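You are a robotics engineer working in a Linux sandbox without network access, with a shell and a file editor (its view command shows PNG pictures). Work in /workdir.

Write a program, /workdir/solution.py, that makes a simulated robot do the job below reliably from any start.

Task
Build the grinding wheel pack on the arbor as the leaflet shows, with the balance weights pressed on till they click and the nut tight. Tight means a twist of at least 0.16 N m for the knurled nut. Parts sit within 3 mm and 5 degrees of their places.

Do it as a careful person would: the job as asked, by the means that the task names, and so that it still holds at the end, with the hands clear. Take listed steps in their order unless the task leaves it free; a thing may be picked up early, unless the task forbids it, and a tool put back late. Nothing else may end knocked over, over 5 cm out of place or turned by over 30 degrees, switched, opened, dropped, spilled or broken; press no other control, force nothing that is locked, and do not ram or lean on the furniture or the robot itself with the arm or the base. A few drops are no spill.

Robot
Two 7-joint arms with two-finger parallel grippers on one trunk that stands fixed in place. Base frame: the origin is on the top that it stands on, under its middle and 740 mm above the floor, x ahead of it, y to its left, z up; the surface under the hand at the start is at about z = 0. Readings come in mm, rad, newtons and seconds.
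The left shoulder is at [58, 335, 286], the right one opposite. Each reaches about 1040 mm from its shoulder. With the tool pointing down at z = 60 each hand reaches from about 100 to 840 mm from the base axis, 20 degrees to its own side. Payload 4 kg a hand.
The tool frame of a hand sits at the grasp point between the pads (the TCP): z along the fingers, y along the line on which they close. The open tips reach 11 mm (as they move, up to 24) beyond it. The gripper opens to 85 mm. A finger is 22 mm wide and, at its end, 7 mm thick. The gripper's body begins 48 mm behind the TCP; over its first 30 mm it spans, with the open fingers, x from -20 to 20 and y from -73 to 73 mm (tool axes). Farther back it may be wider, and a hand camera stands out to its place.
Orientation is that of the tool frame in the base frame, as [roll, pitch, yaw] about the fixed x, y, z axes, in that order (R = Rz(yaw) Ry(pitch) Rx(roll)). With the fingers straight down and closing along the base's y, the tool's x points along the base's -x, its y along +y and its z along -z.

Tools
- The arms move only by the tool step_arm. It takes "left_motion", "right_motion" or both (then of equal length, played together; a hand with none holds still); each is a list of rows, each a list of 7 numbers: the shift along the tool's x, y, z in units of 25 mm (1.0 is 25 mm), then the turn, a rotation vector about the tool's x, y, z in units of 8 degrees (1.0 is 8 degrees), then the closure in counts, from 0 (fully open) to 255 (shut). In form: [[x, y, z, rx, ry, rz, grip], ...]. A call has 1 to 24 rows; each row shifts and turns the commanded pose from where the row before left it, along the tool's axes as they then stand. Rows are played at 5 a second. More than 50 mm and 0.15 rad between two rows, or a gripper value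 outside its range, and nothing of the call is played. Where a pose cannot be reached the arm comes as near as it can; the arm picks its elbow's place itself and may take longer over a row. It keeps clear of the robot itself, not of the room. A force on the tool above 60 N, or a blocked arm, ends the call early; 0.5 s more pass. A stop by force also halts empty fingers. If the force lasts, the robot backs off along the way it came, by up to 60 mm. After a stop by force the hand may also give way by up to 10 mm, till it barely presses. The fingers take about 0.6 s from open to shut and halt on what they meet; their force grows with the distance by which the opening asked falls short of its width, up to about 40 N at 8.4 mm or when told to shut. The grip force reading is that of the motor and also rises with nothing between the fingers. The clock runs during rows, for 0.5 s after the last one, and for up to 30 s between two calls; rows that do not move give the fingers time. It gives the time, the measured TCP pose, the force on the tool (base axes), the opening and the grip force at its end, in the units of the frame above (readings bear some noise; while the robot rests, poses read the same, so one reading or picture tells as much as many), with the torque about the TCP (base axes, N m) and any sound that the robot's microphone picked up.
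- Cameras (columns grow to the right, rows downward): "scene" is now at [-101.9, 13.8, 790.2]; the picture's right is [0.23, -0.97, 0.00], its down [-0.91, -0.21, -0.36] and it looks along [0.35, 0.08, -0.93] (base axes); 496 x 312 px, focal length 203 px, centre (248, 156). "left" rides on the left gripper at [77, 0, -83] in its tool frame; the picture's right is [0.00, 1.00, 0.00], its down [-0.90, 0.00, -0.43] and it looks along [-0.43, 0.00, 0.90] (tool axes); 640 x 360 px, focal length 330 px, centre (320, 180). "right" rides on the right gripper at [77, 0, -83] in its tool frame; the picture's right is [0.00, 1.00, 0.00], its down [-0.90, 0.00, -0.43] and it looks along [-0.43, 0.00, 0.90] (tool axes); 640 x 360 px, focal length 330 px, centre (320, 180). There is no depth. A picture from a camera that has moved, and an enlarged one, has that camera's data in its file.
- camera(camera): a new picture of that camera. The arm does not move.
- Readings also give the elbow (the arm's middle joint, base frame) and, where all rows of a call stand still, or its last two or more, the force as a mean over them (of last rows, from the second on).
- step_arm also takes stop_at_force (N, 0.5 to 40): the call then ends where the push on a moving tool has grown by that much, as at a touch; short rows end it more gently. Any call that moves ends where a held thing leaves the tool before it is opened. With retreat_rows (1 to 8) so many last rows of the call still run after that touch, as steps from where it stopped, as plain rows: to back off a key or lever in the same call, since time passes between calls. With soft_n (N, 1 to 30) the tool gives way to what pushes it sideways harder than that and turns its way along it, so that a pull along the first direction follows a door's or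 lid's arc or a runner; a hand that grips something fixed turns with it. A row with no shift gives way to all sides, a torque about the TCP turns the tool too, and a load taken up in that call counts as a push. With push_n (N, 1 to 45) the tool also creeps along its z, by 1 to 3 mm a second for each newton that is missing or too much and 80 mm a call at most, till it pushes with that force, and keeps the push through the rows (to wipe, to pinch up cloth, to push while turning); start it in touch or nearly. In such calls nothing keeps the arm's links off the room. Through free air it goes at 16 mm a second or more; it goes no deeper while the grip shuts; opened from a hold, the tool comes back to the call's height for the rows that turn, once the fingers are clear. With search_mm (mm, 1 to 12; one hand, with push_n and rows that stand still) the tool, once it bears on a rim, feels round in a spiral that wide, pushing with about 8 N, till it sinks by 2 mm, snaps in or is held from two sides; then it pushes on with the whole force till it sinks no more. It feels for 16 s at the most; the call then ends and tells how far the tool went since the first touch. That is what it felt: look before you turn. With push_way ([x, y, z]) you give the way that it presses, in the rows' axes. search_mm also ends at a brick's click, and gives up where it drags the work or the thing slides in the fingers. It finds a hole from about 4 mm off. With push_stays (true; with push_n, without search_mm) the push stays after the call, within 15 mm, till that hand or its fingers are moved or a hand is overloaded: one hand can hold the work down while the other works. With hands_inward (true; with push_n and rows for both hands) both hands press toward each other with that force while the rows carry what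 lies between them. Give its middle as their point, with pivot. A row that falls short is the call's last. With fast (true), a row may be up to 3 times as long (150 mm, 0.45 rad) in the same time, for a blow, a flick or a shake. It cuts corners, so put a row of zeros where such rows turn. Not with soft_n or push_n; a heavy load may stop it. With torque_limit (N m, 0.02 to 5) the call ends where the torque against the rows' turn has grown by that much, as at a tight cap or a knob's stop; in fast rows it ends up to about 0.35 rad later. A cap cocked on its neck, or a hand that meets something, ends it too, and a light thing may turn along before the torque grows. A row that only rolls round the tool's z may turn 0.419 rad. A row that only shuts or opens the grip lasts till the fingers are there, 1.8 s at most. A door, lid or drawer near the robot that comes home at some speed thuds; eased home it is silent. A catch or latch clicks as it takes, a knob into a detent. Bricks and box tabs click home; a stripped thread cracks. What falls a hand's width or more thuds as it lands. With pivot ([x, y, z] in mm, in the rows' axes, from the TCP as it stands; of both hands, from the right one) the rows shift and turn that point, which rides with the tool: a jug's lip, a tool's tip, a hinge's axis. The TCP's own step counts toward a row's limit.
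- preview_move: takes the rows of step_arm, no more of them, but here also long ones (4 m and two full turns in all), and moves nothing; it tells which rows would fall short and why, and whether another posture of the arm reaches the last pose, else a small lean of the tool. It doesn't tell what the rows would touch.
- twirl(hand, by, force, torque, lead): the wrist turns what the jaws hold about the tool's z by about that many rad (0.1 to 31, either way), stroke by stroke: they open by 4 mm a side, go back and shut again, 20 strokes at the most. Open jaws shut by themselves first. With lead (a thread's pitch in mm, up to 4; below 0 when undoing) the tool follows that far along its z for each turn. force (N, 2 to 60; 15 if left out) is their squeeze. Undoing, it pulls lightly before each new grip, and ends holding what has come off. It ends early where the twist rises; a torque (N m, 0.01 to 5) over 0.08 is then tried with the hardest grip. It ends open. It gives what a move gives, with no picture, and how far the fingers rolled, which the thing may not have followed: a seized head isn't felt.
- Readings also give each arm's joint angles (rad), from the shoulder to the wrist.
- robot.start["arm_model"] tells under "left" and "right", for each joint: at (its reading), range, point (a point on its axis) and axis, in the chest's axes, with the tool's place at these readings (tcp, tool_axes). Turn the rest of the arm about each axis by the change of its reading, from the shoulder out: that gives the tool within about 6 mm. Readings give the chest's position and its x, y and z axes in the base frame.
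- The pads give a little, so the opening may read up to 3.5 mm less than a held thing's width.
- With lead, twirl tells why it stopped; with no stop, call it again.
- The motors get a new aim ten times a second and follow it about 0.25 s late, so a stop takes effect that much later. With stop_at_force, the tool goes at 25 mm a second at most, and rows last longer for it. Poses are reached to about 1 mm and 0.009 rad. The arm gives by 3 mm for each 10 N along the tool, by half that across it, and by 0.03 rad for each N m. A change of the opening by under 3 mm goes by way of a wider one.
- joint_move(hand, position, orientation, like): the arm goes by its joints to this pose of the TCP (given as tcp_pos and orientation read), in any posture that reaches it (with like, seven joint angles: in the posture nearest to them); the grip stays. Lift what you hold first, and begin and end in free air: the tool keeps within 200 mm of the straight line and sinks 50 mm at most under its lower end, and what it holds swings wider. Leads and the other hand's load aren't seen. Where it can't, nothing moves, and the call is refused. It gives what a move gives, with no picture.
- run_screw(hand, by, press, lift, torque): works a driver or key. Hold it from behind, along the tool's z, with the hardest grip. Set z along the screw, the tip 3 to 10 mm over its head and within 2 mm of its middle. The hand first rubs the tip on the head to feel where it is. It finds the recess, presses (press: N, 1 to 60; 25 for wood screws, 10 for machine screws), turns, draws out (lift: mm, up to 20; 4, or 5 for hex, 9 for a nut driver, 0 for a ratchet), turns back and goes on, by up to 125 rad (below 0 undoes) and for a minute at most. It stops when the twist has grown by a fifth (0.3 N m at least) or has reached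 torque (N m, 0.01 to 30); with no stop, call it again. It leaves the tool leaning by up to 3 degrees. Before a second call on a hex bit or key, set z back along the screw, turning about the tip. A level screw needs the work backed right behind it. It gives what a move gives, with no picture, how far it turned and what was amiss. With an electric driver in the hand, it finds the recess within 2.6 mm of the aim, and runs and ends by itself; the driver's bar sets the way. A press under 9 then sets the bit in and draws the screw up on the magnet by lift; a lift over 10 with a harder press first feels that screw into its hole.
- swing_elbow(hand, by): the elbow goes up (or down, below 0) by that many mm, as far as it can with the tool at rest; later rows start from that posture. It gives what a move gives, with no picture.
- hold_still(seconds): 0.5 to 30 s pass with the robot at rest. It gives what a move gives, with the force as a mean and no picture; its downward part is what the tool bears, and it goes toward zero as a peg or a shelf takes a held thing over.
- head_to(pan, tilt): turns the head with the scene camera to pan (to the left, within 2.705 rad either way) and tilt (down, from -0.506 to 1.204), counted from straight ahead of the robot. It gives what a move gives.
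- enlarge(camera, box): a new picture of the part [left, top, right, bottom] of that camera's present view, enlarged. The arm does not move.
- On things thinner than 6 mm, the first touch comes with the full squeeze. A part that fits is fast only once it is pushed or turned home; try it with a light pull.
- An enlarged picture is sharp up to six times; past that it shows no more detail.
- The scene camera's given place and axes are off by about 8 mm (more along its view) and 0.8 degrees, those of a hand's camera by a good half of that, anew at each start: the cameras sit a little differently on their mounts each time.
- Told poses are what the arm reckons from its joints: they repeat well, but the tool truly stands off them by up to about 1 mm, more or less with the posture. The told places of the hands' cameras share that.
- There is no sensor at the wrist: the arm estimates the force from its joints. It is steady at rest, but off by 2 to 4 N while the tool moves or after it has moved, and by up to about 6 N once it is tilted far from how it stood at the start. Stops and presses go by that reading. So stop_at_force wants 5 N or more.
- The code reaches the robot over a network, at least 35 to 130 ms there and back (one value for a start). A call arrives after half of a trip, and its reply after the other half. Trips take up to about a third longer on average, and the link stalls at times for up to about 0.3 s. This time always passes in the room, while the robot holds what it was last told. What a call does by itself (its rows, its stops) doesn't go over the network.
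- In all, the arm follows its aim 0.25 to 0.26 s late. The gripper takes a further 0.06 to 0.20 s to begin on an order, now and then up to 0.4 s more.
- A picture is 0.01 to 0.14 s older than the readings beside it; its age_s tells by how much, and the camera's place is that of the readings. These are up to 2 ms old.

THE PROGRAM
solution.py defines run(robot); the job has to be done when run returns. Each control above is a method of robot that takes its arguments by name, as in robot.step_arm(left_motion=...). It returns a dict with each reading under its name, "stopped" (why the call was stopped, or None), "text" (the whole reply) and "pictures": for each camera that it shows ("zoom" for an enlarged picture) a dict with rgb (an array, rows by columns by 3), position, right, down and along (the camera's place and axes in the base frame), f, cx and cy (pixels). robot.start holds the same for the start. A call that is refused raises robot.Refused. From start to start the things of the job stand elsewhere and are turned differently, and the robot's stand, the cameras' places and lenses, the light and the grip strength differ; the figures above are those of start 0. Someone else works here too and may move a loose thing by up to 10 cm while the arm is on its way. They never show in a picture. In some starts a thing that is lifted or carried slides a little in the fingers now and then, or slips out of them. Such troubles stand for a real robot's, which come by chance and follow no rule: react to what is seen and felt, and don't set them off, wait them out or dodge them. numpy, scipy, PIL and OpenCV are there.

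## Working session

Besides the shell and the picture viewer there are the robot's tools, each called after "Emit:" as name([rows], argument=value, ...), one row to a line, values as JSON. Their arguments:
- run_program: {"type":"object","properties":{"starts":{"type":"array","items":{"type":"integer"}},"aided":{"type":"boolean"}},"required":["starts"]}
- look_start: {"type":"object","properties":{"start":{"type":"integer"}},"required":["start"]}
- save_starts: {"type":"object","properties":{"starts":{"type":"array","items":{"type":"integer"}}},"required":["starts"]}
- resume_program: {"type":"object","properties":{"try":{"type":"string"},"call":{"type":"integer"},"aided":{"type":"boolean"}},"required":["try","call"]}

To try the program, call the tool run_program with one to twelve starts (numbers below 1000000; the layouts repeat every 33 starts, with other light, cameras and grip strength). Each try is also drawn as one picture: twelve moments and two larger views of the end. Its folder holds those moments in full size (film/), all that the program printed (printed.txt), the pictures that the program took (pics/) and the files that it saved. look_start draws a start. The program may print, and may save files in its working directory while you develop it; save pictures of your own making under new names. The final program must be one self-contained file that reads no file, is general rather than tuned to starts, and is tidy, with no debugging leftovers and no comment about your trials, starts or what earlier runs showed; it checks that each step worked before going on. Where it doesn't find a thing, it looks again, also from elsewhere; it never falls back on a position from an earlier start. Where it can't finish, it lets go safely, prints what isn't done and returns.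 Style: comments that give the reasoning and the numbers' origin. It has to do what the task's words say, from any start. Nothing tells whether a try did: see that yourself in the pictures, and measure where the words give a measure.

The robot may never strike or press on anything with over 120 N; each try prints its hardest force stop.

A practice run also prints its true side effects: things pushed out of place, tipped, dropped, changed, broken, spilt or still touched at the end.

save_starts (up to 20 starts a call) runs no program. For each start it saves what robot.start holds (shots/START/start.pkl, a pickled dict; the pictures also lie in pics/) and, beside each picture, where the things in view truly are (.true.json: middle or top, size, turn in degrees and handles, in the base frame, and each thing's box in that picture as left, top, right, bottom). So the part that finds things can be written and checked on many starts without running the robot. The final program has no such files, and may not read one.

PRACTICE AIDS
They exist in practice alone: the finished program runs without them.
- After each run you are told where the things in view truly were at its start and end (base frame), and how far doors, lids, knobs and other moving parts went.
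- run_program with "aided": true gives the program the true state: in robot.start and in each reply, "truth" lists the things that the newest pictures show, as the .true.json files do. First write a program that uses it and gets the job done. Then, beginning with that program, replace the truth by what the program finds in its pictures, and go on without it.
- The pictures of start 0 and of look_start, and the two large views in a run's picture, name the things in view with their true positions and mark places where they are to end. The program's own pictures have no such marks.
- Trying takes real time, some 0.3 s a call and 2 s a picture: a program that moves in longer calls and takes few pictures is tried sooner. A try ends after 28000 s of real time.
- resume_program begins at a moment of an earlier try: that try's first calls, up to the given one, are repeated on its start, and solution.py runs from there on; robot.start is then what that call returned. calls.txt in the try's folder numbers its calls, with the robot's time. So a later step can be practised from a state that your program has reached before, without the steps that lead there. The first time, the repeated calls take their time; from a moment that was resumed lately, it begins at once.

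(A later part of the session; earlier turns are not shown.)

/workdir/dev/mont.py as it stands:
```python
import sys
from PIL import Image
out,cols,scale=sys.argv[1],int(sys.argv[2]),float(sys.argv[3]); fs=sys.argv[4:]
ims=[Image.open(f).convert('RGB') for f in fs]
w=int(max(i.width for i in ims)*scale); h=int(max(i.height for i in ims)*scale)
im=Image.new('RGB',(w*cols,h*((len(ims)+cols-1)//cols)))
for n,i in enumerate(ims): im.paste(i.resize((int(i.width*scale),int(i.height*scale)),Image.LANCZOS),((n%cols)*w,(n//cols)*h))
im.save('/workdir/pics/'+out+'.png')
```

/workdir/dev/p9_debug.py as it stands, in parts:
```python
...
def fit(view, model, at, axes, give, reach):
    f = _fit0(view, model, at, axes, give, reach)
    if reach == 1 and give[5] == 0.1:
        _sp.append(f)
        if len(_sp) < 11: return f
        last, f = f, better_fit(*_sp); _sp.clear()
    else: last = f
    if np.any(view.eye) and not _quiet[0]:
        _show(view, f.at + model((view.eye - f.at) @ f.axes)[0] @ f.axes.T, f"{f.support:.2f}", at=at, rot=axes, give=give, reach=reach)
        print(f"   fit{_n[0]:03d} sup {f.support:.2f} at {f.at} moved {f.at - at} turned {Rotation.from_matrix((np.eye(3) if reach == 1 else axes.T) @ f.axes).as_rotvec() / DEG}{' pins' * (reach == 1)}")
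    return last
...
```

Emit:
run_program(starts=[202,209,207,208])

```text
start 202: the program ran to its end; ended at 566 s after 339 calls; force stops 0; side effects: none; picture: runs/042_start202/film.png
truly, at the start (base frame, mm): back flange middle [212.0, 35.0, 5.0], turned -122.0 degrees; abrasive wheel middle [131.0, -163.0, 7.0], turned -123.0 degrees; spacer ring middle [238.0, 139.0, 5.0], turned -67.0 degrees; abrasive wheel middle [269.0, 302.0, 7.0], turned -113.0 degrees; spacer ring middle [356.0, -182.0, 5.0], turned -84.0 degrees; abrasive wheel middle [382.0, -65.0, 7.0], turned 172.0 degrees; balance flange middle [258.0, -321.0, 9.0], turned 30.0 degrees; balance weight middle [296.0, 63.0, 7.0], turned -120.0 degrees; balance weight middle [380.0, -131.0, 7.0], turned 154.0 degrees; knurled nut middle [165.0, 250.0, 15.0], turned -74.0 degrees; leaflet middle [539.0, -39.0, 133.0], turned -93.0 degrees
truly, at the end (base frame, mm): abrasive wheel middle [280.0, -80.0, 58.0], turned -108.0 degrees; abrasive wheel middle [280.0, -80.0, 80.0], turned -98.0 degrees; abrasive wheel middle [280.0, -80.0, 102.0], turned 157.0 degrees; balance flange middle [280.0, -80.0, 117.0], turned 28.0 degrees; balance weight middle [293.0, -61.0, 125.0], turned -128.0 degrees; balance weight middle [258.0, -79.0, 125.0], turned 122.0 degrees; balance weight middle [291.0, -100.0, 125.0], turned -161.0 degrees; knurled nut middle [280.0, -80.0, 134.0], turned -69.0 degrees
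!turned 7
!turned -5
!turned -11
Done: the pack is built and its nut is tight.

start 209: the program ran to its end; ended at 580 s after 347 calls; force stops 0; side effects: none; picture: runs/042_start209/film.png
truly, at the start (base frame, mm): back flange middle [236.0, -119.0, 5.0], turned -58.0 degrees; abrasive wheel middle [569.0, -145.0, 7.0], turned -173.0 degrees; spacer ring middle [299.0, -39.0, 5.0], turned 145.0 degrees; abrasive wheel middle [86.0, -169.0, 7.0], turned -140.0 degrees; spacer ring middle [574.0, 61.0, 5.0], turned 0.0 degrees; abrasive wheel middle [437.0, -146.0, 7.0], turned 132.0 degrees; balance flange middle [773.0, -136.0, 9.0], turned -74.0 degrees; balance weight middle [652.0, 47.0, 7.0], turned 51.0 degrees; balance weight middle [508.0, 77.0, 7.0], turned -135.0 degrees; balance weight middle [532.0, 122.0, 7.0], turned -110.0 degrees; knurled nut middle [359.0, -25.0, 15.0], turned 3.0 degrees; leaflet middle [428.0, 290.0, 133.0], turned 8.0 degrees
truly, at the end (base frame, mm): abrasive wheel middle [480.0, -20.0, 58.0], turned -142.0 degrees; abrasive wheel middle [480.0, -19.0, 80.0], turned 10.0 degrees; abrasive wheel middle [480.0, -20.0, 102.0], turned 133.0 degrees; balance flange middle [480.0, -20.0, 117.0], turned -121.0 degrees; balance weight middle [480.0, -43.0, 125.0], turned 77.0 degrees; balance weight middle [500.0, -9.0, 125.0], turned -6.0 degrees; balance weight middle [461.0, -8.0, 125.0], turned -173.0 degrees; knurled nut middle [480.0, -20.0, 134.0], turned 22.0 degrees
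Trouble: the balance weight is not between the fingers.
!turned 7
!turned -5
!turned -11
Done: the pack is built and its nut is tight.

start 207: the program ran to its end; ended at 597 s after 364 calls; force stops 0; side effects: none; picture: runs/042_start207/film.png
truly, at the start (base frame, mm): back flange middle [134.0, -266.0, 5.0], turned -174.0 degrees; abrasive wheel middle [270.0, -18.0, 7.0], turned -42.0 degrees; spacer ring middle [183.0, 2.0, 5.0], turned 25.0 degrees; abrasive wheel middle [383.0, -102.0, 7.0], turned -52.0 degrees; spacer ring middle [178.0, -92.0, 5.0], turned -178.0 degrees; abrasive wheel middle [90.0, -62.0, 7.0], turned -173.0 degrees; balance flange middle [409.0, -199.0, 9.0], turned 177.0 degrees; knurled nut middle [261.0, 109.0, 15.0], turned 22.0 degrees; leaflet middle [572.0, -45.0, 133.0], turned -88.0 degrees
truly, at the end (base frame, mm): abrasive wheel middle [280.0, -130.0, 58.0], turned -11.0 degrees; abrasive wheel middle [280.0, -130.0, 80.0], turned -52.0 degrees; abrasive wheel middle [280.0, -130.0, 102.0], turned -95.0 degrees; balance flange middle [280.0, -130.0, 117.0], turned 151.0 degrees; balance weight middle [292.0, -150.0, 125.0], turned -151.0 degrees; balance weight middle [291.0, -110.0, 125.0], turned 124.0 degrees; balance weight middle [257.0, -131.0, 125.0], turned -53.0 degrees; knurled nut middle [280.0, -130.0, 134.0], turned 15.0 degrees
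Trouble: the back flange is not between the fingers.
!turned -5
!turned -11
!turned 7
Done: the pack is built and its nut is tight.

start 208: the program ran to its end; ended at 554 s after 343 calls; force stops 0; side effects: none; picture: runs/042_start208/film.png
truly, at the start (base frame, mm): back flange middle [703.0, -39.0, 5.0], turned -121.0 degrees; abrasive wheel middle [746.0, -187.0, 7.0], turned -116.0 degrees; spacer ring middle [207.0, -32.0, 5.0], turned -161.0 degrees; abrasive wheel middle [558.0, -206.0, 7.0], turned 41.0 degrees; spacer ring middle [751.0, 56.0, 5.0], turned 10.0 degrees; abrasive wheel middle [442.0, -255.0, 7.0], turned 17.0 degrees; balance flange middle [955.0, -1.0, 9.0], turned 90.0 degrees; balance weight middle [401.0, 80.0, 7.0], turned -66.0 degrees; balance weight middle [476.0, 30.0, 7.0], turned 55.0 degrees; balance weight middle [493.0, 117.0, 7.0], turned 106.0 degrees; knurled nut middle [459.0, -43.0, 15.0], turned -118.0 degrees; leaflet middle [566.0, 285.0, 133.0], turned 11.0 degrees
truly, at the end (base frame, mm): back flange middle [580.0, -20.0, 47.0], turned 179.0 degrees; abrasive wheel middle [580.0, -20.0, 58.0], turned -101.0 degrees; spacer ring middle [580.0, -20.0, 91.0], turned 65.0 degrees; abrasive wheel middle [580.0, -20.0, 80.0], turned 71.0 degrees; abrasive wheel middle [580.0, -20.0, 102.0], turned 5.0 degrees; balance flange middle [580.0, -20.0, 117.0], turned 119.0 degrees; balance weight middle [600.0, -9.0, 125.0], turned -103.0 degrees; balance weight middle [580.0, -42.0, 125.0], turned 38.0 degrees; balance weight middle [561.0, -8.0, 125.0], turned 30.0 degrees; knurled nut middle [580.0, -20.0, 134.0], turned -37.0 degrees
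!turned 7
!turned -5
!turned -11
Done: the pack is built and its nut is tight.
```

```bash
cd /workdir; for s in 202 209 207 208; do echo "== $s"; grep -E "pins$|^!turned|^Next: (press|put on the kn)" runs/042_start$s/log.txt | sed -E 's/ +fit[0-9]+ sup ([0-9.]+).*turned \[.* ([-0-9.]+) *\] pins/\2(\1)/; s/^Next.*/|/' | sed -E 's/ +fit[0-9]+ sup ([0-9.]+).*turned (.*) pins/\2(\1)/' | tr '\n' ' '; echo; done
```

```text
== 202
| -0.(0.98) 0.21(0.94) !turned 7 | -0.01(0.95) !turned -5 5.15(0.77) | -0.05(0.83) !turned -11 -7.26(0.88) 5.56(0.91) | 
== 209
| -0.15(0.99) 0.45(0.93) !turned 7 | 5.66(0.94) !turned -5 -4.41(0.94) | 0.(0.98) !turned -11 -7.69(0.88) 4.86(0.91) | 
== 207
| 0.(0.99) -0.21(0.99) !turned -5 | 0.(0.99) !turned -11 -8.96(0.92) 6.04(0.90) 3.93(0.92) | -0.4(1.00) !turned 7 5.45(0.90) -3.48(0.92) | 
== 208
| -0.52(0.99) -0.25(1.00) !turned 7 | 0.(0.99) !turned -5 4.36(0.98) | 0.02(0.86) !turned -11 -7.83(0.88) 4.2(0.90) 1.21(0.91) | 
```

```bash
cd /workdir; for s in 202 207 208; do echo "== $s"; grep -B1 -E "pins$" runs/042_start$s/log.txt | grep fit | cut -c1-125 | head -8; done; python3 dev/mont.py m 3 0.8 $(for s in 202 207 208; do n=$(grep -E "pins$" runs/042_start$s/log.txt | sed -n 3p | awk '{print $1}'); echo runs/042_start$s/$n.jpg; done)
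```

```text
== 202
   fit070 sup 0.74 at [281.03 -78.77  -0.67] moved [ 0.33 -0.15 -0.67] turned [0.21 0.07 0.16]
   fit071 sup 0.98 at [296.18  64.86   4.92] moved [ 15.01 144.06   5.59] turned [-0.35 -0.01 -0.  ] pins
   fit076 sup 0.76 at [280.72 -78.31  -0.7 ] moved [-0.31  0.47 -0.7 ] turned [0.2  0.05 0.2 ]
   fit077 sup 0.94 at [281.21 -79.36  -1.01] moved [ 0.38 -0.65 -0.32] turned [0.   0.   0.21] pins
   fit083 sup 0.69 at [279.48 -78.2    0.29] moved [-1.23  0.11  0.29] turned [0.13 0.12 0.03]
   fit084 sup 0.95 at [ 267.91 -208.62    5.43] moved [ -11.81 -130.16    5.14] turned [-0.02 -0.12 -0.01] pins
   fit086 sup 0.65 at [281.25 -78.93  -0.67] moved [ 1.77 -0.73 -0.67] turned [-0.08  0.12  0.22]
   fit087 sup 0.77 at [279.79 -78.47  -0.96] moved [-1.71  0.29 -0.29] turned [0.   0.   5.15] pins
== 207
   fit081 sup 0.87 at [ 280.26 -129.04   -0.02] moved [-0.51  0.84 -0.02] turned [ 0.23  0.11 -0.03]
   fit082 sup 0.99 at [ 297.16 -326.15    5.53] moved [  16.67 -196.64    5.55] turned [ 0.02 -0.01  0.  ] pins
   fit084 sup 0.87 at [ 279.9  -129.25    0.01] moved [-0.36 -0.21  0.01] turned [ 0.07  0.21 -0.01]
   fit085 sup 0.99 at [ 280.53 -129.63   -0.47] moved [ 0.2  -0.23 -0.48] turned [ 0.    0.   -0.21] pins
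   fit091 sup 0.75 at [ 281.24 -129.77    0.82] moved [ 1.34 -0.52  0.82] turned [-0.14  0.08 -0.34]
   fit092 sup 0.99 at [ 214.6  -431.39    6.24] moved [ -66.8  -301.91    5.42] turned [0.01 0.01 0.  ] pins
   fit095 sup 0.61 at [ 281.41 -129.34    0.3 ] moved [0.17 0.43 0.3 ] turned [ 0.1  -0.15 -0.27]
   fit096 sup 0.92 at [ 281.18 -129.48   -0.45] moved [ 0.09  0.07 -0.74] turned [-0.    0.   -8.96] pins
== 208
   fit072 sup 0.89 at [579.   -20.57   0.17] moved [ 0.28 -0.76  0.17] turned [ 0.06 -0.01  0.05]
   fit073 sup 0.99 at [579.09 -20.51   0.27] moved [0.12 0.19 0.1 ] turned [-0.    0.   -0.52] pins
   fit078 sup 0.86 at [579.21 -20.54  -0.63] moved [ 0.22  0.03 -0.63] turned [ 0.04 -0.18  0.46]
   fit079 sup 1.00 at [579.14 -20.61   0.28] moved [0.31 0.02 0.9 ] turned [-0.    0.   -0.25] pins
   fit085 sup 0.75 at [579.71 -21.05  -0.1 ] moved [ 0.5  -0.51 -0.1 ] turned [-0.24  0.02  0.36]
   fit086 sup 0.99 at [491.82 116.19   6.14] moved [-87.92 136.75   6.24] turned [-0. -0.  0.] pins
   fit089 sup 0.72 at [579.22 -20.53  -0.19] moved [-0.49  0.52 -0.19] turned [-0.02  0.13 -2.29]
   fit090 sup 0.98 at [579.83 -20.47  -0.42] moved [ 0.34  0.02 -0.23] turned [0.   0.   4.36] pins
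```

View /workdir/pics/m.png

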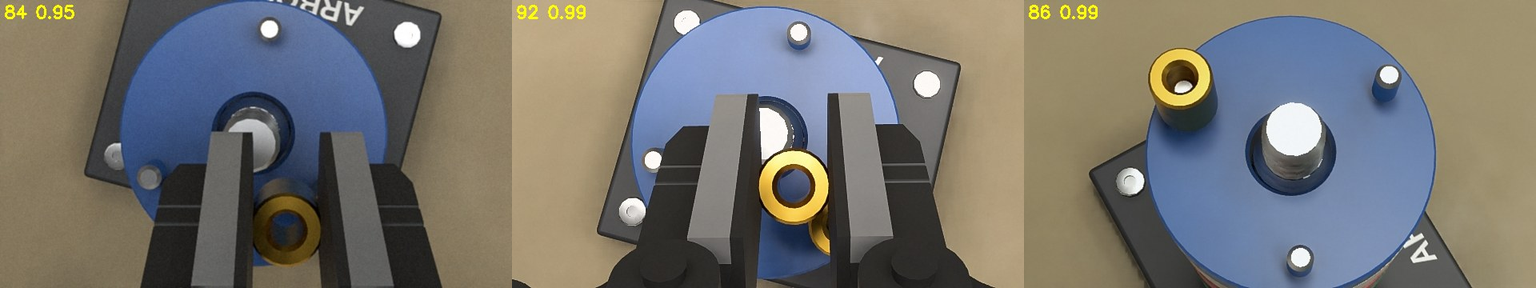

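```bash
cd /workdir; sed -i 's/if reach == 1 and give\[5\] == 0.1:/if list(give) == [0.5, 0.5, 0.5, STILL, STILL, 0.1]:/' dev/p9_debug.py; mkdir -p dev/v7; cp dev/p*.py dev/v7/; dev/mk.sh p7_job.py; cat > dev/pins.sh <<'E'
for d in "$@"; do echo -n "${d#runs/} "; grep -E "pins$" $d/log.txt | sed -E 's/ +fit[0-9]+ sup ([0-9.]+).*turned \[.*[ ]([-0-9.]+) *\] pins/\2(\1)/' | tr '\n' ' '; echo; done
E
```

```text
(no output)
```

Emit:
run_program(starts=[212,213,214,215,216,217,218,219,220,221,222,223])

```text
start 212: the program ran to its end; ended at 602 s after 340 calls; force stops 0; side effects: none; picture: runs/043_start212/film.png
truly, at the start (base frame, mm): back flange middle [135.0, 48.0, 5.0], turned 117.0 degrees; abrasive wheel middle [348.0, -148.0, 7.0], turned -37.0 degrees; spacer ring middle [170.0, -55.0, 5.0], turned 14.0 degrees; abrasive wheel middle [39.0, 124.0, 7.0], turned -100.0 degrees; spacer ring middle [141.0, -131.0, 5.0], turned -141.0 degrees; abrasive wheel middle [263.0, 144.0, 7.0], turned 28.0 degrees; balance flange middle [177.0, -352.0, 9.0], turned -55.0 degrees; knurled nut middle [305.0, -26.0, 15.0], turned 124.0 degrees; leaflet middle [538.0, -259.0, 133.0], turned -87.0 degrees
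truly, at the end (base frame, mm): abrasive wheel middle [230.0, -180.0, 58.0], turned -162.0 degrees; abrasive wheel middle [230.0, -180.0, 80.0], turned -143.0 degrees; abrasive wheel middle [230.0, -180.0, 102.0], turned 69.0 degrees; balance flange middle [230.0, -180.0, 117.0], turned 31.0 degrees; balance weight middle [241.0, -160.0, 125.0], turned -81.0 degrees; balance weight middle [242.0, -200.0, 125.0], turned -99.0 degrees; balance weight middle [207.0, -180.0, 125.0], turned 161.0 degrees; knurled nut middle [230.0, -180.0, 134.0], turned 129.0 degrees
Trouble: the green wheel is not between the fingers.
Trouble: the cream wheel slipped out of the fingers.
Done: the pack is built and its nut is tight.

start 213: the program ran to its end; ended at 529 s after 319 calls; force stops 0; side effects: none; picture: runs/043_start213/film.png
truly, at the start (base frame, mm): back flange middle [252.0, -37.0, 5.0], turned 150.0 degrees; abrasive wheel middle [739.0, -273.0, 7.0], turned 79.0 degrees; spacer ring middle [363.0, 71.0, 5.0], turned 74.0 degrees; abrasive wheel middle [618.0, -124.0, 7.0], turned -46.0 degrees; spacer ring middle [728.0, 0.0, 5.0], turned -37.0 degrees; abrasive wheel middle [565.0, 97.0, 7.0], turned 74.0 degrees; balance flange middle [881.0, -54.0, 9.0], turned -137.0 degrees; balance weight middle [465.0, -78.0, 7.0], turned -106.0 degrees; balance weight middle [451.0, 39.0, 7.0], turned -117.0 degrees; balance weight middle [730.0, -92.0, 7.0], turned 57.0 degrees; knurled nut middle [451.0, -224.0, 15.0], turned 77.0 degrees; leaflet middle [529.0, 255.0, 133.0], turned 0.0 degrees
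truly, at the end (base frame, mm): back flange middle [580.0, -20.0, 47.0], turned 69.0 degrees; abrasive wheel middle [580.0, -20.0, 58.0], turned 110.0 degrees; spacer ring middle [580.0, -20.0, 69.0], turned 75.0 degrees; abrasive wheel middle [580.0, -20.0, 80.0], turned -61.0 degrees; spacer ring middle [580.0, -20.0, 91.0], turned -68.0 degrees; abrasive wheel middle [580.0, -20.0, 102.0], turned 90.0 degrees; balance flange middle [580.0, -20.0, 117.0], turned -120.0 degrees; balance weight middle [580.0, -43.0, 125.0], turned -75.0 degrees; balance weight middle [600.0, -9.0, 125.0], turned -132.0 degrees; balance weight middle [560.0, -9.0, 125.0], turned 10.0 degrees; knurled nut middle [580.0, -20.0, 134.0], turned 37.0 degrees
Trouble: the back flange is not between the fingers.
Done: the pack is built and its nut is tight.

start 214: the program ran to its end; ended at 563 s after 326 calls; force stops 0; side effects: none; picture: runs/043_start214/film.png
truly, at the start (base frame, mm): back flange middle [902.0, 31.0, 5.0], turned -6.0 degrees; abrasive wheel middle [650.0, 28.0, 7.0], turned 110.0 degrees; spacer ring middle [581.0, 143.0, 5.0], turned 124.0 degrees; abrasive wheel middle [803.0, 64.0, 7.0], turned 44.0 degrees; spacer ring middle [398.0, 2.0, 5.0], turned -127.0 degrees; abrasive wheel middle [701.0, -81.0, 7.0], turned 74.0 degrees; balance flange middle [544.0, -98.0, 9.0], turned 162.0 degrees; balance weight middle [348.0, 31.0, 7.0], turned 122.0 degrees; balance weight middle [463.0, 96.0, 7.0], turned 63.0 degrees; balance weight middle [381.0, 134.0, 7.0], turned 108.0 degrees; knurled nut middle [677.0, 168.0, 15.0], turned 98.0 degrees; leaflet middle [585.0, -264.0, 133.0], turned -175.0 degrees
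truly, at the end (base frame, mm): back flange middle [520.0, 20.0, 47.0], turned -21.0 degrees; abrasive wheel middle [520.0, 20.0, 58.0], turned 110.0 degrees; spacer ring middle [520.0, 20.0, 69.0], turned 157.0 degrees; abrasive wheel middle [520.0, 20.0, 80.0], turned 14.0 degrees; abrasive wheel middle [520.0, 20.0, 102.0], turned 37.0 degrees; balance flange middle [520.0, 20.0, 117.0], turned 178.0 degrees; balance weight middle [521.0, 43.0, 125.0], turned 77.0 degrees; balance weight middle [539.0, 8.0, 125.0], turned 93.0 degrees; balance weight middle [500.0, 9.0, 125.0], turned 77.0 degrees; knurled nut middle [520.0, 20.0, 134.0], turned 90.0 degrees
Trouble: the cream wheel slipped out of the fingers.
Done: the pack is built and its nut is tight.

start 215: the program ran to its end; ended at 566 s after 316 calls; force stops 0; side effects: none; picture: runs/043_start215/film.png
truly, at the start (base frame, mm): back flange middle [351.0, -132.0, 5.0], turned -142.0 degrees; abrasive wheel middle [831.0, -76.0, 7.0], turned 105.0 degrees; spacer ring middle [391.0, 50.0, 5.0], turned 169.0 degrees; abrasive wheel middle [124.0, -95.0, 7.0], turned 144.0 degrees; spacer ring middle [734.0, 104.0, 5.0], turned -108.0 degrees; abrasive wheel middle [301.0, 63.0, 7.0], turned -41.0 degrees; balance flange middle [562.0, -201.0, 9.0], turned -138.0 degrees; balance weight middle [743.0, 53.0, 7.0], turned -94.0 degrees; balance weight middle [455.0, 80.0, 7.0], turned -140.0 degrees; balance weight middle [640.0, 36.0, 7.0], turned 6.0 degrees; knurled nut middle [219.0, -72.0, 15.0], turned 155.0 degrees; leaflet middle [457.0, 268.0, 133.0], turned -10.0 degrees
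truly, at the end (base frame, mm): abrasive wheel middle [480.0, -20.0, 58.0], turned 90.0 degrees; abrasive wheel middle [480.0, -20.0, 80.0], turned -156.0 degrees; abrasive wheel middle [480.0, -20.0, 102.0], turned -86.0 degrees; balance flange middle [480.0, -20.0, 117.0], turned -120.0 degrees; balance weight middle [499.0, -9.0, 125.0], turned -95.0 degrees; balance weight middle [480.0, -43.0, 125.0], turned -35.0 degrees; balance weight middle [460.0, -9.0, 125.0], turned -69.0 degrees; knurled nut middle [480.0, -20.0, 134.0], turned 85.0 degrees
Done: the pack is built and its nut is tight.

start 216: the program ran to its end; ended at 545 s after 325 calls; force stops 0; side effects: none; picture: runs/043_start216/film.png
truly, at the start (base frame, mm): back flange middle [366.0, -12.0, 5.0], turned 167.0 degrees; abrasive wheel middle [723.0, 62.0, 7.0], turned 62.0 degrees; spacer ring middle [275.0, -139.0, 5.0], turned 58.0 degrees; abrasive wheel middle [551.0, 126.0, 7.0], turned 170.0 degrees; spacer ring middle [654.0, -206.0, 5.0], turned 92.0 degrees; abrasive wheel middle [730.0, -43.0, 7.0], turned -80.0 degrees; balance flange middle [897.0, -45.0, 9.0], turned -29.0 degrees; balance weight middle [842.0, 41.0, 7.0], turned 122.0 degrees; balance weight middle [559.0, -123.0, 7.0], turned -168.0 degrees; balance weight middle [612.0, 98.0, 7.0], turned 42.0 degrees; knurled nut middle [374.0, 110.0, 15.0], turned 99.0 degrees; leaflet middle [564.0, 291.0, 133.0], turned 5.0 degrees
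truly, at the end (base frame, mm): back flange middle [580.0, -20.0, 47.0], turned 107.0 degrees; abrasive wheel middle [580.0, -20.0, 58.0], turned 77.0 degrees; spacer ring middle [580.0, -20.0, 91.0], turned -66.0 degrees; abrasive wheel middle [580.0, -20.0, 80.0], turned 140.0 degrees; spacer ring middle [580.0, -20.0, 69.0], turned 92.0 degrees; abrasive wheel middle [580.0, -20.0, 102.0], turned -81.0 degrees; balance flange middle [580.0, -20.0, 117.0], turned -2.0 degrees; balance weight middle [600.0, -9.0, 125.0], turned 121.0 degrees; balance weight middle [561.0, -8.0, 125.0], turned 132.0 degrees; balance weight middle [580.0, -43.0, 125.0], turned 147.0 degrees; knurled nut middle [580.0, -20.0, 134.0], turned -1.0 degrees
Trouble: the spacer ring is not between the fingers.
Done: the pack is built and its nut is tight.

start 217: the program ran to its end; ended at 674 s after 441 calls; force stops 0; side effects: none; picture: runs/043_start217/film.png
truly, at the start (base frame, mm): back flange middle [246.0, -313.0, 5.0], turned 130.0 degrees; abrasive wheel middle [283.0, 40.0, 7.0], turned 84.0 degrees; spacer ring middle [182.0, -180.0, 5.0], turned 145.0 degrees; abrasive wheel middle [275.0, 210.0, 7.0], turned -57.0 degrees; spacer ring middle [303.0, -202.0, 5.0], turned 57.0 degrees; abrasive wheel middle [138.0, 56.0, 7.0], turned 148.0 degrees; balance flange middle [355.0, -291.0, 9.0], turned 99.0 degrees; balance weight middle [407.0, -128.0, 7.0], turned 0.0 degrees; knurled nut middle [279.0, 317.0, 15.0], turned -26.0 degrees; leaflet middle [583.0, -146.0, 133.0], turned -80.0 degrees
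truly, at the end (base frame, mm): abrasive wheel middle [280.0, -80.0, 58.0], turned 84.0 degrees; abrasive wheel middle [280.0, -80.0, 80.0], turned 123.0 degrees; abrasive wheel middle [280.0, -80.0, 102.0], turned -168.0 degrees; balance flange middle [280.0, -80.0, 117.0], turned 30.0 degrees; balance weight middle [292.0, -100.0, 125.0], turned -91.0 degrees; balance weight middle [292.0, -60.0, 125.0], turned -37.0 degrees; balance weight middle [258.0, -80.0, 125.0], turned -168.0 degrees; knurled nut middle [280.0, -80.0, 134.0], turned -79.0 degrees
Trouble: the balance weight slipped out of the fingers.
Done: the pack is built and its nut is tight.

start 218: the program ran to its end; ended at 550 s after 322 calls; force stops 0; side effects: none; picture: runs/043_start218/film.png
truly, at the start (base frame, mm): back flange middle [403.0, -71.0, 5.0], turned -109.0 degrees; abrasive wheel middle [385.0, -220.0, 7.0], turned -25.0 degrees; spacer ring middle [213.0, 129.0, 5.0], turned 82.0 degrees; abrasive wheel middle [264.0, 54.0, 7.0], turned -177.0 degrees; spacer ring middle [63.0, -188.0, 5.0], turned 59.0 degrees; abrasive wheel middle [181.0, 264.0, 7.0], turned 163.0 degrees; balance flange middle [220.0, -376.0, 9.0], turned -32.0 degrees; balance weight middle [364.0, -297.0, 7.0], turned 143.0 degrees; knurled nut middle [196.0, -57.0, 15.0], turned 25.0 degrees; leaflet middle [557.0, -217.0, 133.0], turned -93.0 degrees
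truly, at the end (base frame, mm): abrasive wheel middle [280.0, -180.0, 58.0], turned -22.0 degrees; abrasive wheel middle [280.0, -180.0, 80.0], turned -177.0 degrees; abrasive wheel middle [280.0, -180.0, 102.0], turned -138.0 degrees; balance flange middle [280.0, -180.0, 117.0], turned 29.0 degrees; balance weight middle [292.0, -161.0, 125.0], turned -43.0 degrees; balance weight middle [258.0, -179.0, 125.0], turned 156.0 degrees; balance weight middle [291.0, -200.0, 125.0], turned 157.0 degrees; knurled nut middle [280.0, -180.0, 134.0], turned 75.0 degrees
Trouble: the green wheel is not between the fingers.
Trouble: the green wheel stopped short of its place.
Done: the pack is built and its nut is tight.

start 219: the program ran to its end; ended at 581 s after 328 calls; force stops 0; side effects: none; picture: runs/043_start219/film.png
truly, at the start (base frame, mm): back flange middle [475.0, 169.0, 5.0], turned 35.0 degrees; abrasive wheel middle [329.0, 35.0, 7.0], turned 101.0 degrees; spacer ring middle [750.0, -108.0, 5.0], turned 121.0 degrees; abrasive wheel middle [713.0, 82.0, 7.0], turned 135.0 degrees; spacer ring middle [615.0, 116.0, 5.0], turned 89.0 degrees; abrasive wheel middle [711.0, 197.0, 7.0], turned 9.0 degrees; balance flange middle [344.0, -69.0, 9.0], turned -5.0 degrees; balance weight middle [477.0, -51.0, 7.0], turned -11.0 degrees; balance weight middle [423.0, 90.0, 7.0], turned -135.0 degrees; knurled nut middle [873.0, 137.0, 15.0], turned 45.0 degrees; leaflet middle [494.0, -283.0, 133.0], turned 171.0 degrees
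truly, at the end (base frame, mm): back flange middle [520.0, 20.0, 47.0], turned 20.0 degrees; abrasive wheel middle [520.0, 20.0, 58.0], turned -4.0 degrees; abrasive wheel middle [520.0, 20.0, 80.0], turned 119.0 degrees; abrasive wheel middle [520.0, 20.0, 102.0], turned -22.0 degrees; balance flange middle [520.0, 20.0, 117.0], turned 59.0 degrees; balance weight middle [539.0, 8.0, 125.0], turned -101.0 degrees; balance weight middle [500.0, 9.0, 125.0], turned 75.0 degrees; balance weight middle [520.0, 43.0, 125.0], turned -31.0 degrees; knurled nut middle [520.0, 20.0, 134.0], turned 39.0 degrees
Done: the pack is built and its nut is tight.

start 220: the program ran to its end; ended at 607 s after 358 calls; force stops 0; side effects: none; picture: runs/043_start220/film.png
truly, at the start (base frame, mm): back flange middle [248.0, 335.0, 5.0], turned 76.0 degrees; abrasive wheel middle [355.0, -409.0, 7.0], turned 86.0 degrees; spacer ring middle [104.0, 36.0, 5.0], turned 39.0 degrees; abrasive wheel middle [153.0, 200.0, 7.0], turned 68.0 degrees; spacer ring middle [329.0, -320.0, 5.0], turned 47.0 degrees; abrasive wheel middle [383.0, -65.0, 7.0], turned 82.0 degrees; balance flange middle [204.0, -203.0, 9.0], turned -88.0 degrees; balance weight middle [393.0, -190.0, 7.0], turned 146.0 degrees; balance weight middle [311.0, 28.0, 7.0], turned -40.0 degrees; knurled nut middle [186.0, 18.0, 15.0], turned 83.0 degrees; leaflet middle [589.0, -124.0, 133.0], turned -94.0 degrees
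truly, at the end (base frame, mm): abrasive wheel middle [280.0, -80.0, 58.0], turned 67.0 degrees; abrasive wheel middle [280.0, -80.0, 80.0], turned 143.0 degrees; abrasive wheel middle [280.0, -80.0, 102.0], turned 81.0 degrees; balance flange middle [280.0, -80.0, 117.0], turned -90.0 degrees; balance weight middle [292.0, -60.0, 125.0], turned 116.0 degrees; balance weight middle [257.0, -80.0, 125.0], turned -98.0 degrees; balance weight middle [292.0, -99.0, 125.0], turned 33.0 degrees; knurled nut middle [280.0, -80.0, 134.0], turned 150.0 degrees
Trouble: the green wheel slipped out of the fingers.
Trouble: the cream wheel is not between the fingers.
Done: the pack is built and its nut is tight.

start 221: the program ran to its end; ended at 549 s after 304 calls; force stops 0; side effects: none; picture: runs/043_start221/film.png
truly, at the start (base frame, mm): back flange middle [387.0, 36.0, 5.0], turned 169.0 degrees; abrasive wheel middle [787.0, -3.0, 7.0], turned 86.0 degrees; spacer ring middle [501.0, -205.0, 5.0], turned -140.0 degrees; abrasive wheel middle [248.0, 24.0, 7.0], turned 41.0 degrees; spacer ring middle [582.0, 80.0, 5.0], turned 98.0 degrees; abrasive wheel middle [451.0, -44.0, 7.0], turned -83.0 degrees; balance flange middle [709.0, -226.0, 9.0], turned 80.0 degrees; balance weight middle [457.0, -119.0, 7.0], turned 164.0 degrees; balance weight middle [521.0, -113.0, 7.0], turned -135.0 degrees; knurled nut middle [524.0, 88.0, 15.0], turned -111.0 degrees; leaflet middle [494.0, 264.0, 133.0], turned 6.0 degrees
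truly, at the end (base frame, mm): back flange middle [580.0, -20.0, 47.0], turned 94.0 degrees; abrasive wheel middle [580.0, -20.0, 58.0], turned 85.0 degrees; spacer ring middle [580.0, -20.0, 69.0], turned 175.0 degrees; abrasive wheel middle [580.0, -20.0, 80.0], turned -64.0 degrees; spacer ring middle [580.0, -20.0, 91.0], turned 143.0 degrees; abrasive wheel middle [580.0, -20.0, 102.0], turned -128.0 degrees; balance flange middle [580.0, -20.0, 117.0], turned 120.0 degrees; balance weight middle [599.0, -8.0, 125.0], turned 139.0 degrees; balance weight middle [580.0, -42.0, 125.0], turned -135.0 degrees; balance weight middle [560.0, -8.0, 125.0], turned 165.0 degrees; knurled nut middle [580.0, -20.0, 134.0], turned -150.0 degrees
Trouble: the spacer ring stopped short of its place.
Done: the pack is built and its nut is tight.

start 222: the program ran to its end; ended at 406 s after 327 calls; force stops 0; side effects: none; picture: runs/043_start222/film.png
truly, at the start (base frame, mm): back flange middle [508.0, 71.0, 5.0], turned 103.0 degrees; abrasive wheel middle [607.0, 93.0, 7.0], turned -171.0 degrees; spacer ring middle [409.0, -127.0, 5.0], turned 31.0 degrees; abrasive wheel middle [322.0, -111.0, 7.0], turned 1.0 degrees; spacer ring middle [885.0, -78.0, 5.0], turned -57.0 degrees; abrasive wheel middle [375.0, -7.0, 7.0], turned -6.0 degrees; balance flange middle [578.0, -206.0, 9.0], turned 52.0 degrees; balance weight middle [666.0, -158.0, 7.0], turned 82.0 degrees; balance weight middle [863.0, 32.0, 7.0], turned 9.0 degrees; balance weight middle [718.0, 76.0, 7.0], turned 137.0 degrees; knurled nut middle [471.0, -39.0, 15.0], turned 32.0 degrees; leaflet middle [486.0, 280.0, 133.0], turned -8.0 degrees
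truly, at the end (base frame, mm): back flange middle [580.0, -20.0, 47.0], turned 162.0 degrees; abrasive wheel middle [580.0, -19.0, 58.0], turned 174.0 degrees; spacer ring middle [580.0, -20.0, 91.0], turned -59.0 degrees; abrasive wheel middle [580.0, -20.0, 80.0], turned -59.0 degrees; abrasive wheel middle [580.0, -20.0, 102.0], turned 22.0 degrees; balance flange middle [580.0, -20.0, 117.0], turned 119.0 degrees; balance weight middle [561.0, -8.0, 125.0], turned 37.0 degrees; balance weight middle [580.0, -43.0, 125.0], turned 69.0 degrees; balance weight middle [740.0, 98.0, 6.0], turned 164.0 degrees; knurled nut middle [471.0, -39.0, 15.0], turned 32.0 degrees
Trouble: the cream wheel stopped short of its place.
Trouble: the balance weight does not sit in the fingers as it should.
Trouble: the balance weight slipped out of the fingers.
Trouble: the balance weight slipped out of the fingers.
Giving up: no hand can get at the balance weight.
Not done: press on a balance weight; put on the knurled nut; tighten the knurled nut.

start 223: the program ran to its end; ended at 631 s after 342 calls; force stops 0; side effects: none; picture: runs/043_start223/film.png
truly, at the start (base frame, mm): back flange middle [399.0, 82.0, 5.0], turned -140.0 degrees; abrasive wheel middle [328.0, -345.0, 7.0], turned 53.0 degrees; spacer ring middle [54.0, 84.0, 5.0], turned -126.0 degrees; abrasive wheel middle [346.0, -125.0, 7.0], turned 20.0 degrees; spacer ring middle [284.0, -466.0, 5.0], turned -16.0 degrees; abrasive wheel middle [119.0, -184.0, 7.0], turned 146.0 degrees; balance flange middle [258.0, -552.0, 9.0], turned 57.0 degrees; knurled nut middle [61.0, -105.0, 15.0], turned -40.0 degrees; leaflet middle [518.0, -213.0, 133.0], turned -88.0 degrees
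truly, at the end (base frame, mm): back flange middle [230.0, -180.0, 47.0], turned -155.0 degrees; abrasive wheel middle [230.0, -180.0, 58.0], turned 38.0 degrees; abrasive wheel middle [230.0, -180.0, 80.0], turned 5.0 degrees; abrasive wheel middle [230.0, -180.0, 102.0], turned -170.0 degrees; balance flange middle [230.0, -180.0, 117.0], turned 29.0 degrees; balance weight middle [207.0, -180.0, 125.0], turned 5.0 degrees; balance weight middle [241.0, -161.0, 125.0], turned 106.0 degrees; balance weight middle [241.0, -200.0, 125.0], turned 5.0 degrees; knurled nut middle [230.0, -180.0, 134.0], turned 39.0 degrees
Done: the pack is built and its nut is tight.
```

```bash
cd /workdir; bash dev/pins.sh runs/043*; grep "world" runs/043_start222/log.txt; n=$(grep -n "does not sit" runs/043_start222/log.txt | cut -d: -f1); tail -n +$((n-10)) runs/043_start222/log.txt | grep -v "wrong colour" | grep -vE "pose[0-9]+ sup 0\.[0-5]" | cut -c1-215 | sed -E 's/ F\[[^]]*\] T\S+//' | head -70
```

```text
043_start212 0.16(1.00) 0.11(0.95) 0.06(0.92) 0.51(0.93) 0.12(0.93) -0.11(0.95) 
043_start213 -0.08(1.00) 0.18(0.93) 0.1(0.94) -0.3(0.94) 0.09(0.89) -0.07(0.94) 
043_start214 -0.12(0.99) -2.02(0.95) 0.02(0.95) 0.54(0.93) -0.32(0.91) -0.29(0.92) 
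043_start215 0.48(0.75) 2.64(0.72) -1.97(0.67) -0.09(0.82) -0.35(0.77) -0.05(0.87) -0.4(0.74) 
043_start216 -0.15(1.00) -0.63(0.93) -0.09(0.95) -1.09(0.95) 0.06(0.91) 0.04(0.95) 
043_start217 -0.47(1.00) 0.77(0.83) -0.01(0.95) -0.43(0.91) 0.04(0.94) 0.04(0.87) 
043_start218 -0.3(0.98) -0.02(0.71) -0.1(0.89) 0.06(0.83) -0.01(0.95) -0.88(0.94) 
043_start219 0.16(0.97) -1.31(0.88) -0.08(0.94) -0.02(0.90) -0.01(0.91) -0.28(0.90) 
043_start220 0.25(1.00) -0.29(0.98) 0.08(0.98) 0.08(0.89) 0.39(1.00) -0.26(0.87) 
043_start221 0.04(0.97) -0.01(0.99) -0.(0.93) -0.17(0.92) 0.03(0.98) 0.08(0.88) 
043_start222 0.03(0.94) -0.85(0.98) -0.05(0.89) -0.08(0.90) 
043_start223 -0.1(0.96) -0.68(0.95) -0.11(0.87) 0.6(0.91) 0.07(0.95) -0.28(0.97) 
   world [582.62 -20.29   0.  ] front 269.9 leaflet [492.45 282.63   1.43] mounts [np.float64(0.97), np.float64(0.89)]
   pose077 sup 0.93 n 33 balance weight mid [718.99  76.64   7.  ] floor 0.0 lean 0 head 0 spin -0 from [718.33  76.51   7.  ] reach 4
   plan right balance weight mid [718.99  76.64   7.  ] floor 0.0 lean 0 head 0 spin -0 tilt 25 cost 1.9 phi 0 rest None gap 12.0 14.0 ready
  #228 287.5 step_arm r  [716.4, 77.1, 57.0] gap 26.0/0.2  
  #229 289.2 step_arm r {'stop_at_force': 8} [716.3, 76.2, 28.9] gap 26.0/0.1  
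   fit078 sup 0.82 at [717.51  76.59   7.12] moved [-1.48 -0.05  0.12] turned [ 0.02 -0.12 -0.  ]
  #231 290.6 step_arm r  [716.2, 75.9, 29.4] gap 12.0/20.8  
  #232 292.0 step_arm r  [716.0, 76.0, 98.9] gap 11.5/0.2  
   fit079 sup 0.25 at [724.22  76.26  68.98] moved [ 6.92 -0.38 -0.53] turned [-0.1  -0.63 -0.  ]
   fit080 sup 0.15 at [724.44  76.    69.37] moved [ 0.23 -0.26  0.39] turned [-0.1   0.25  0.  ]
   fit081 sup 0.09 at [729.38  76.38  67.93] moved [ 5.16  0.12 -1.05] turned [ 0.15  0.78 -0.  ]
Trouble: the balance weight does not sit in the fingers as it should.
  #236 293.2 step_arm r  [716.2, 76.3, 99.1] gap 3.9/0.1 {'stopped': 'row 1 (right hand): the held thing left the tool'} 
Trouble: the balance weight slipped out of the fingers.
  #237 294.2 step_arm r  [716.2, 76.3, 99.0] gap 17.9/0.2  
  #238 295.0 step_arm r  [716.1, 76.1, 100.1] gap 17.9/0.0  
  #239 299.6 joint_move r  [689.9, -21.8, 107.0] gap 17.9/0.0  dq 0.02
  #240 304.2 joint_move r  [716.3, -66.9, 232.8] gap 17.9/0.0  dq 0.06
   pose082 sup 0.93 n 35 balance weight mid [716.34  76.12   6.13] floor -0.0 lean 89 head 48 spin 180 from [717.53  75.48   7.  ] reach 10
   pose083 sup 0.92 n 35 balance weight mid [716.38  76.08   6.1 ] floor -0.0 lean 89 head 48 spin 180 from [716.34  76.12   6.13] reach 4
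   scan right [580.84 -19.99  -0.  ] [('knurled n', 469, -36, 12), ('balance w', 864, 32, 11), ('balance w', 716, 76, 3)]
   plan right balance weight mid [864.21  31.56   7.  ] floor 0.0 lean 0 head 0 spin 0 tilt 35 cost 6.5 phi 30 rest None gap 12.0 14.0 
  #253 313.2 joint_move r  [829.9, 11.5, 102.8] gap 17.9/0.1  dq 0.02
  #254 314.2 step_arm r  [829.8, 11.6, 102.6] gap 26.0/0.1  
   pose084 sup 0.97 n 40 balance weight mid [864.43  32.2    7.  ] floor 0.0 lean 0 head 0 spin 0 from [864.21  31.56   7.  ] reach 18
   pose085 sup 0.89 n 39 balance weight mid [864.46  32.2    7.  ] floor 0.0 lean 0 head 0 spin 0 from [864.43  32.2    7.  ] reach 4
   plan right balance weight mid [864.46  32.2    7.  ] floor 0.0 lean 0 head 0 spin 0 tilt 35 cost 1.4 phi 30 rest None gap 12.0 14.0 ready
  #258 316.2 step_arm r  [858.3, 29.7, 57.3] gap 26.0/0.1  
  #259 317.9 step_arm r {'stop_at_force': 8} [859.5, 28.8, 28.1] gap 26.0/0.1  
   fit086 sup 0.90 at [863.28  31.43   6.94] moved [-1.19 -0.76 -0.06] turned [ 0.02 -0.01 -0.  ]
  #261 319.2 step_arm r  [860.2, 28.2, 28.5] gap 12.0/20.8  
  #262 320.6 step_arm r  [859.6, 28.6, 98.6] gap 12.0/20.8  
   fit087 sup 0.83 at [863.25  30.67  70.01] moved [ 0.61 -1.12 -0.08] turned [ 0.17  0.07 -0.  ]
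  #264 326.4 joint_move r  [580.5, -79.3, 174.6] gap 12.0/20.7  dq 0.02
   fit088 sup 0.90 at [580.62 -74.91 146.17] moved [-0.01 -0.    0.12] turned [-0.02 -0.11 -0.  ]
   fit089 sup 0.78 at [581.   -18.86   0.57] moved [0.16 1.12 0.57] turned [ 0.52 -0.05 -0.04]
   fit090 sup 0.89 at [580.76 -19.91   0.2 ] moved [-0.13  0.01 -0.36] turned [-0.   -0.   -0.05] pins
  #268 328.5 step_arm r  [580.2, -46.8, 168.5] gap 12.0/20.5  
   fit091 sup 0.81 at [580.33 -42.65 139.87] moved [ 0.01 -0.07 -0.05] turned [-0.03  0.27  0.  ]
  #270 333.7 step_arm r {'stop_at_force': 7} [580.2, -47.5, 146.5] gap 12.0/20.3 {'stopped': 'row 22 (right hand): force', 'heard': 'snap'} 
  #271 334.9 step_arm r  [580.2, -47.5, 146.5] gap 26.0/0.0  
  #272 336.1 step_arm r  [580.1, -47.3, 186.3] gap 26.0/0.0  
  #273 336.9 step_arm r  [580.1, -47.3, 185.8] gap 26.0/0.0  
   fit092 sup 0.85 at [580.73 -19.73   0.14] moved [-0.27 -0.87  0.14] turned [ 0.1   0.01 -0.07]
   fit093 sup 0.90 at [580.76 -19.95  -0.3 ] moved [ 0.01 -0.01 -0.44] turned [ 0.    0.   -0.08] pins
Next: press on a balance weight.
   plan right balance weight mid [716.38  76.08   6.1 ] floor -0.0 lean 89 head 48 spin 180 tilt 105 cost 2.5 phi 0 rest 90 gap 12.0 8.0 
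  #276 341.9 joint_move r  [672.9, 6.2, 144.8] gap 26.0/0.1  dq 0.01
  #277 344.1 joint_move r  [702.1, 61.1, 108.7] gap 26.0/0.1  dq 0.01
  #278 345.6 step_arm r  [702.2, 61.0, 109.1] gap 20.5/0.0  
   pose094 sup 0.85 n 28 balance weight mid [716.19  73.73   6.4 ] floor -0.0 lean 87 head -132 spin -0 from [716.38  76.08   6.1 ] reach 18
   pose095 sup 0.79 n 27 balance weight mid [716.16  73.76   6.52] floor 0.0 lean 86 head -132 spin -0 from [716.19  73.73   6.4 ] reach 4
   plan right balance weight mid [716.16  73.76   6.52] floor 0.0 lean 86 head -132 spin -0 tilt -60 cost -2.5 phi 180 rest -90 gap 12.0 8.0 ready
  #282 348.7 step_arm r  [712.2, 69.9, 54.3] gap 20.5/0.1  
  #283 351.1 step_arm r {'stop_at_force': 8} [712.8, 67.9, 29.9] gap 20.5/0.0  
   fit096 sup 0.64 at [715.26  73.21   6.43] moved [-0.9  -0.55 -0.09] turned [-0.53  0.46 -0.67]
   fit097 sup 0.78 at [715.12  73.07   5.19] moved [-1.03 -0.69 -1.33] turned [-0.4   0.35 -0.51]
  #285 352.5 step_arm r  [712.8, 68.0, 29.8] gap 12.0/23.3  
  #286 354.6 step_arm r  [711.4, 67.5, 97.9] gap 12.0/23.7  
  #287 357.8 joint_move r  [719.8, 29.5, 105.6] gap 12.0/23.2  dq 0.02
   fit098 sup 0.54 at [723.12  43.62  81.34] moved [ 1.4   0.08 -1.45] turned [ 0.07  1.96 -0.  ]
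   fit099 sup 0.39 at [723.28  43.37  80.51] moved [ 0.15 -0.25 -0.83] turned [ 0.1  -0.09 -0.  ]
   fit100 sup 0.25 at [723.28  43.36  79.27] moved [ 0.16 -0.25 -2.06] turned [-0.13 -0.34  0.  ]
  #291 359.4 step_arm r  [726.3, 57.3, 55.4] gap 2.8/0.1  
Trouble: the balance weight slipped out of the fingers.
  #292 360.4 step_arm r  [725.7, 56.7, 54.1] gap 16.8/0.0  
  #293 362.0 step_arm r  [726.5, 57.0, 100.2] gap 16.8/0.1  
  #294 364.4 joint_move r  [723.3, -100.5, 232.3] gap 16.8/0.1  dq 0.01
   scan right [580.73 -19.73   0.  ] [('knurled n', 469, -36, 12), ('balance w', 739, 89, 12)]
   plan right balance weight mid [738.82  89.5    7.  ] floor 0.0 lean 0 head 0 spin 0 tilt 35 cost 5.7 phi 75 rest None gap 12.0 14.0 
  #305 370.5 joint_move r  [728.1, 50.4, 103.5] gap 16.8/0.1  dq 0.01
```

```bash
cd /workdir; n=$(grep -n "#305 " runs/043_start222/log.txt | cut -d: -f1); tail -n +$n runs/043_start222/log.txt | cut -c1-260 | sed -E 's/ F\[[^]]*\] T\S+//' | head -30
```

```text
  #305 370.5 joint_move r  [728.1, 50.4, 103.5] gap 16.8/0.1  dq 0.01
  #306 371.5 step_arm r  [728.1, 50.4, 103.5] gap 26.0/0.2  
   pose101 sup 0.83 n 29 balance weight mid [740.23  99.01   6.37] floor 0.0 lean 87 head 74 spin 0 from [738.82  89.5    7.  ] reach 18
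   pose102 sup 0.85 n 27 balance weight mid [740.32  99.2    6.78] floor -0.0 lean 83 head 74 spin 0 from [740.23  99.01   6.37] reach 4
   plan right balance weight mid [740.32  99.2    6.78] floor -0.0 lean 83 head 74 spin 0 tilt -125 cost 3.6 phi 180 rest 180 gap 12.0 14.0 
  #310 377.4 joint_move r  [725.3, 49.2, 99.8] gap 26.0/0.0  dq 0.01
  #311 382.4 joint_move r  [724.9, 46.4, 96.0] gap 26.0/0.1  dq 0.01
  #312 383.2 step_arm r  [725.0, 46.4, 96.1] gap 26.0/0.1  
   pose103 sup 0.92 n 45 balance weight mid [740.13  98.56   6.03] floor 0.0 lean 90 head -106 spin -180 from [740.32  99.2    6.78] reach 18
   pose104 sup 0.89 n 44 balance weight mid [740.15  98.57   6.03] floor 0.0 lean 90 head -106 spin -180 from [740.13  98.56   6.03] reach 4
   plan right balance weight mid [734.57  81.21   7.  ] floor 0.0 lean 0 head 0 spin 0 tilt 45 cost 11.0 phi 75 rest None gap 12.0 14.0 
  #316 389.3 joint_move r  [723.9, 38.3, 95.1] gap 26.0/0.0  dq 0.01
  #317 394.8 joint_move r  [721.7, 31.1, 95.4] gap 26.0/0.2  dq 0.01
  #318 395.6 step_arm r  [721.6, 31.2, 95.7] gap 26.0/0.1  
   pose105 sup 0.81 n 36 balance weight mid [740.24  98.89   6.14] floor 0.0 lean 89 head 74 spin -180 from [734.57  81.21   7.  ] reach 18
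   pose106 sup 0.79 n 36 balance weight mid [740.27  98.94   6.11] floor 0.0 lean 89 head 74 spin -180 from [740.24  98.89   6.14] reach 4
   no plan [('knurled nut mid [468.95 -36.45  15.  ] floor 0.0 lean 0 head 0 spin 0', 12.0), ('balance weight mid [740.15  98.57   6.03] floor 0.0 lean 90 head -106 spin -180', 2.0), ('balance weight mid [740.27  98.94   6.11] floor 0.0 lean 89 head 74 spin -1
Giving up: no hand can get at the balance weight.
  #322 397.8 step_arm r  [721.6, 31.2, 95.5] gap 40.0/0.1  
  #323 398.6 step_arm r  [721.5, 31.1, 99.8] gap 40.0/0.1  
  #324 399.6 step_arm r  [721.5, 31.1, 99.7] gap 54.1/0.1  
  #325 400.4 step_arm r  [721.5, 31.2, 99.8] gap 54.1/0.1  
  #326 406.3 joint_move r  [435.0, -330.7, 580.1] gap 54.1/0.0  dq 0.09
Not done: press on a balance weight; put on the knurled nut; tighten the knurled nut.
```

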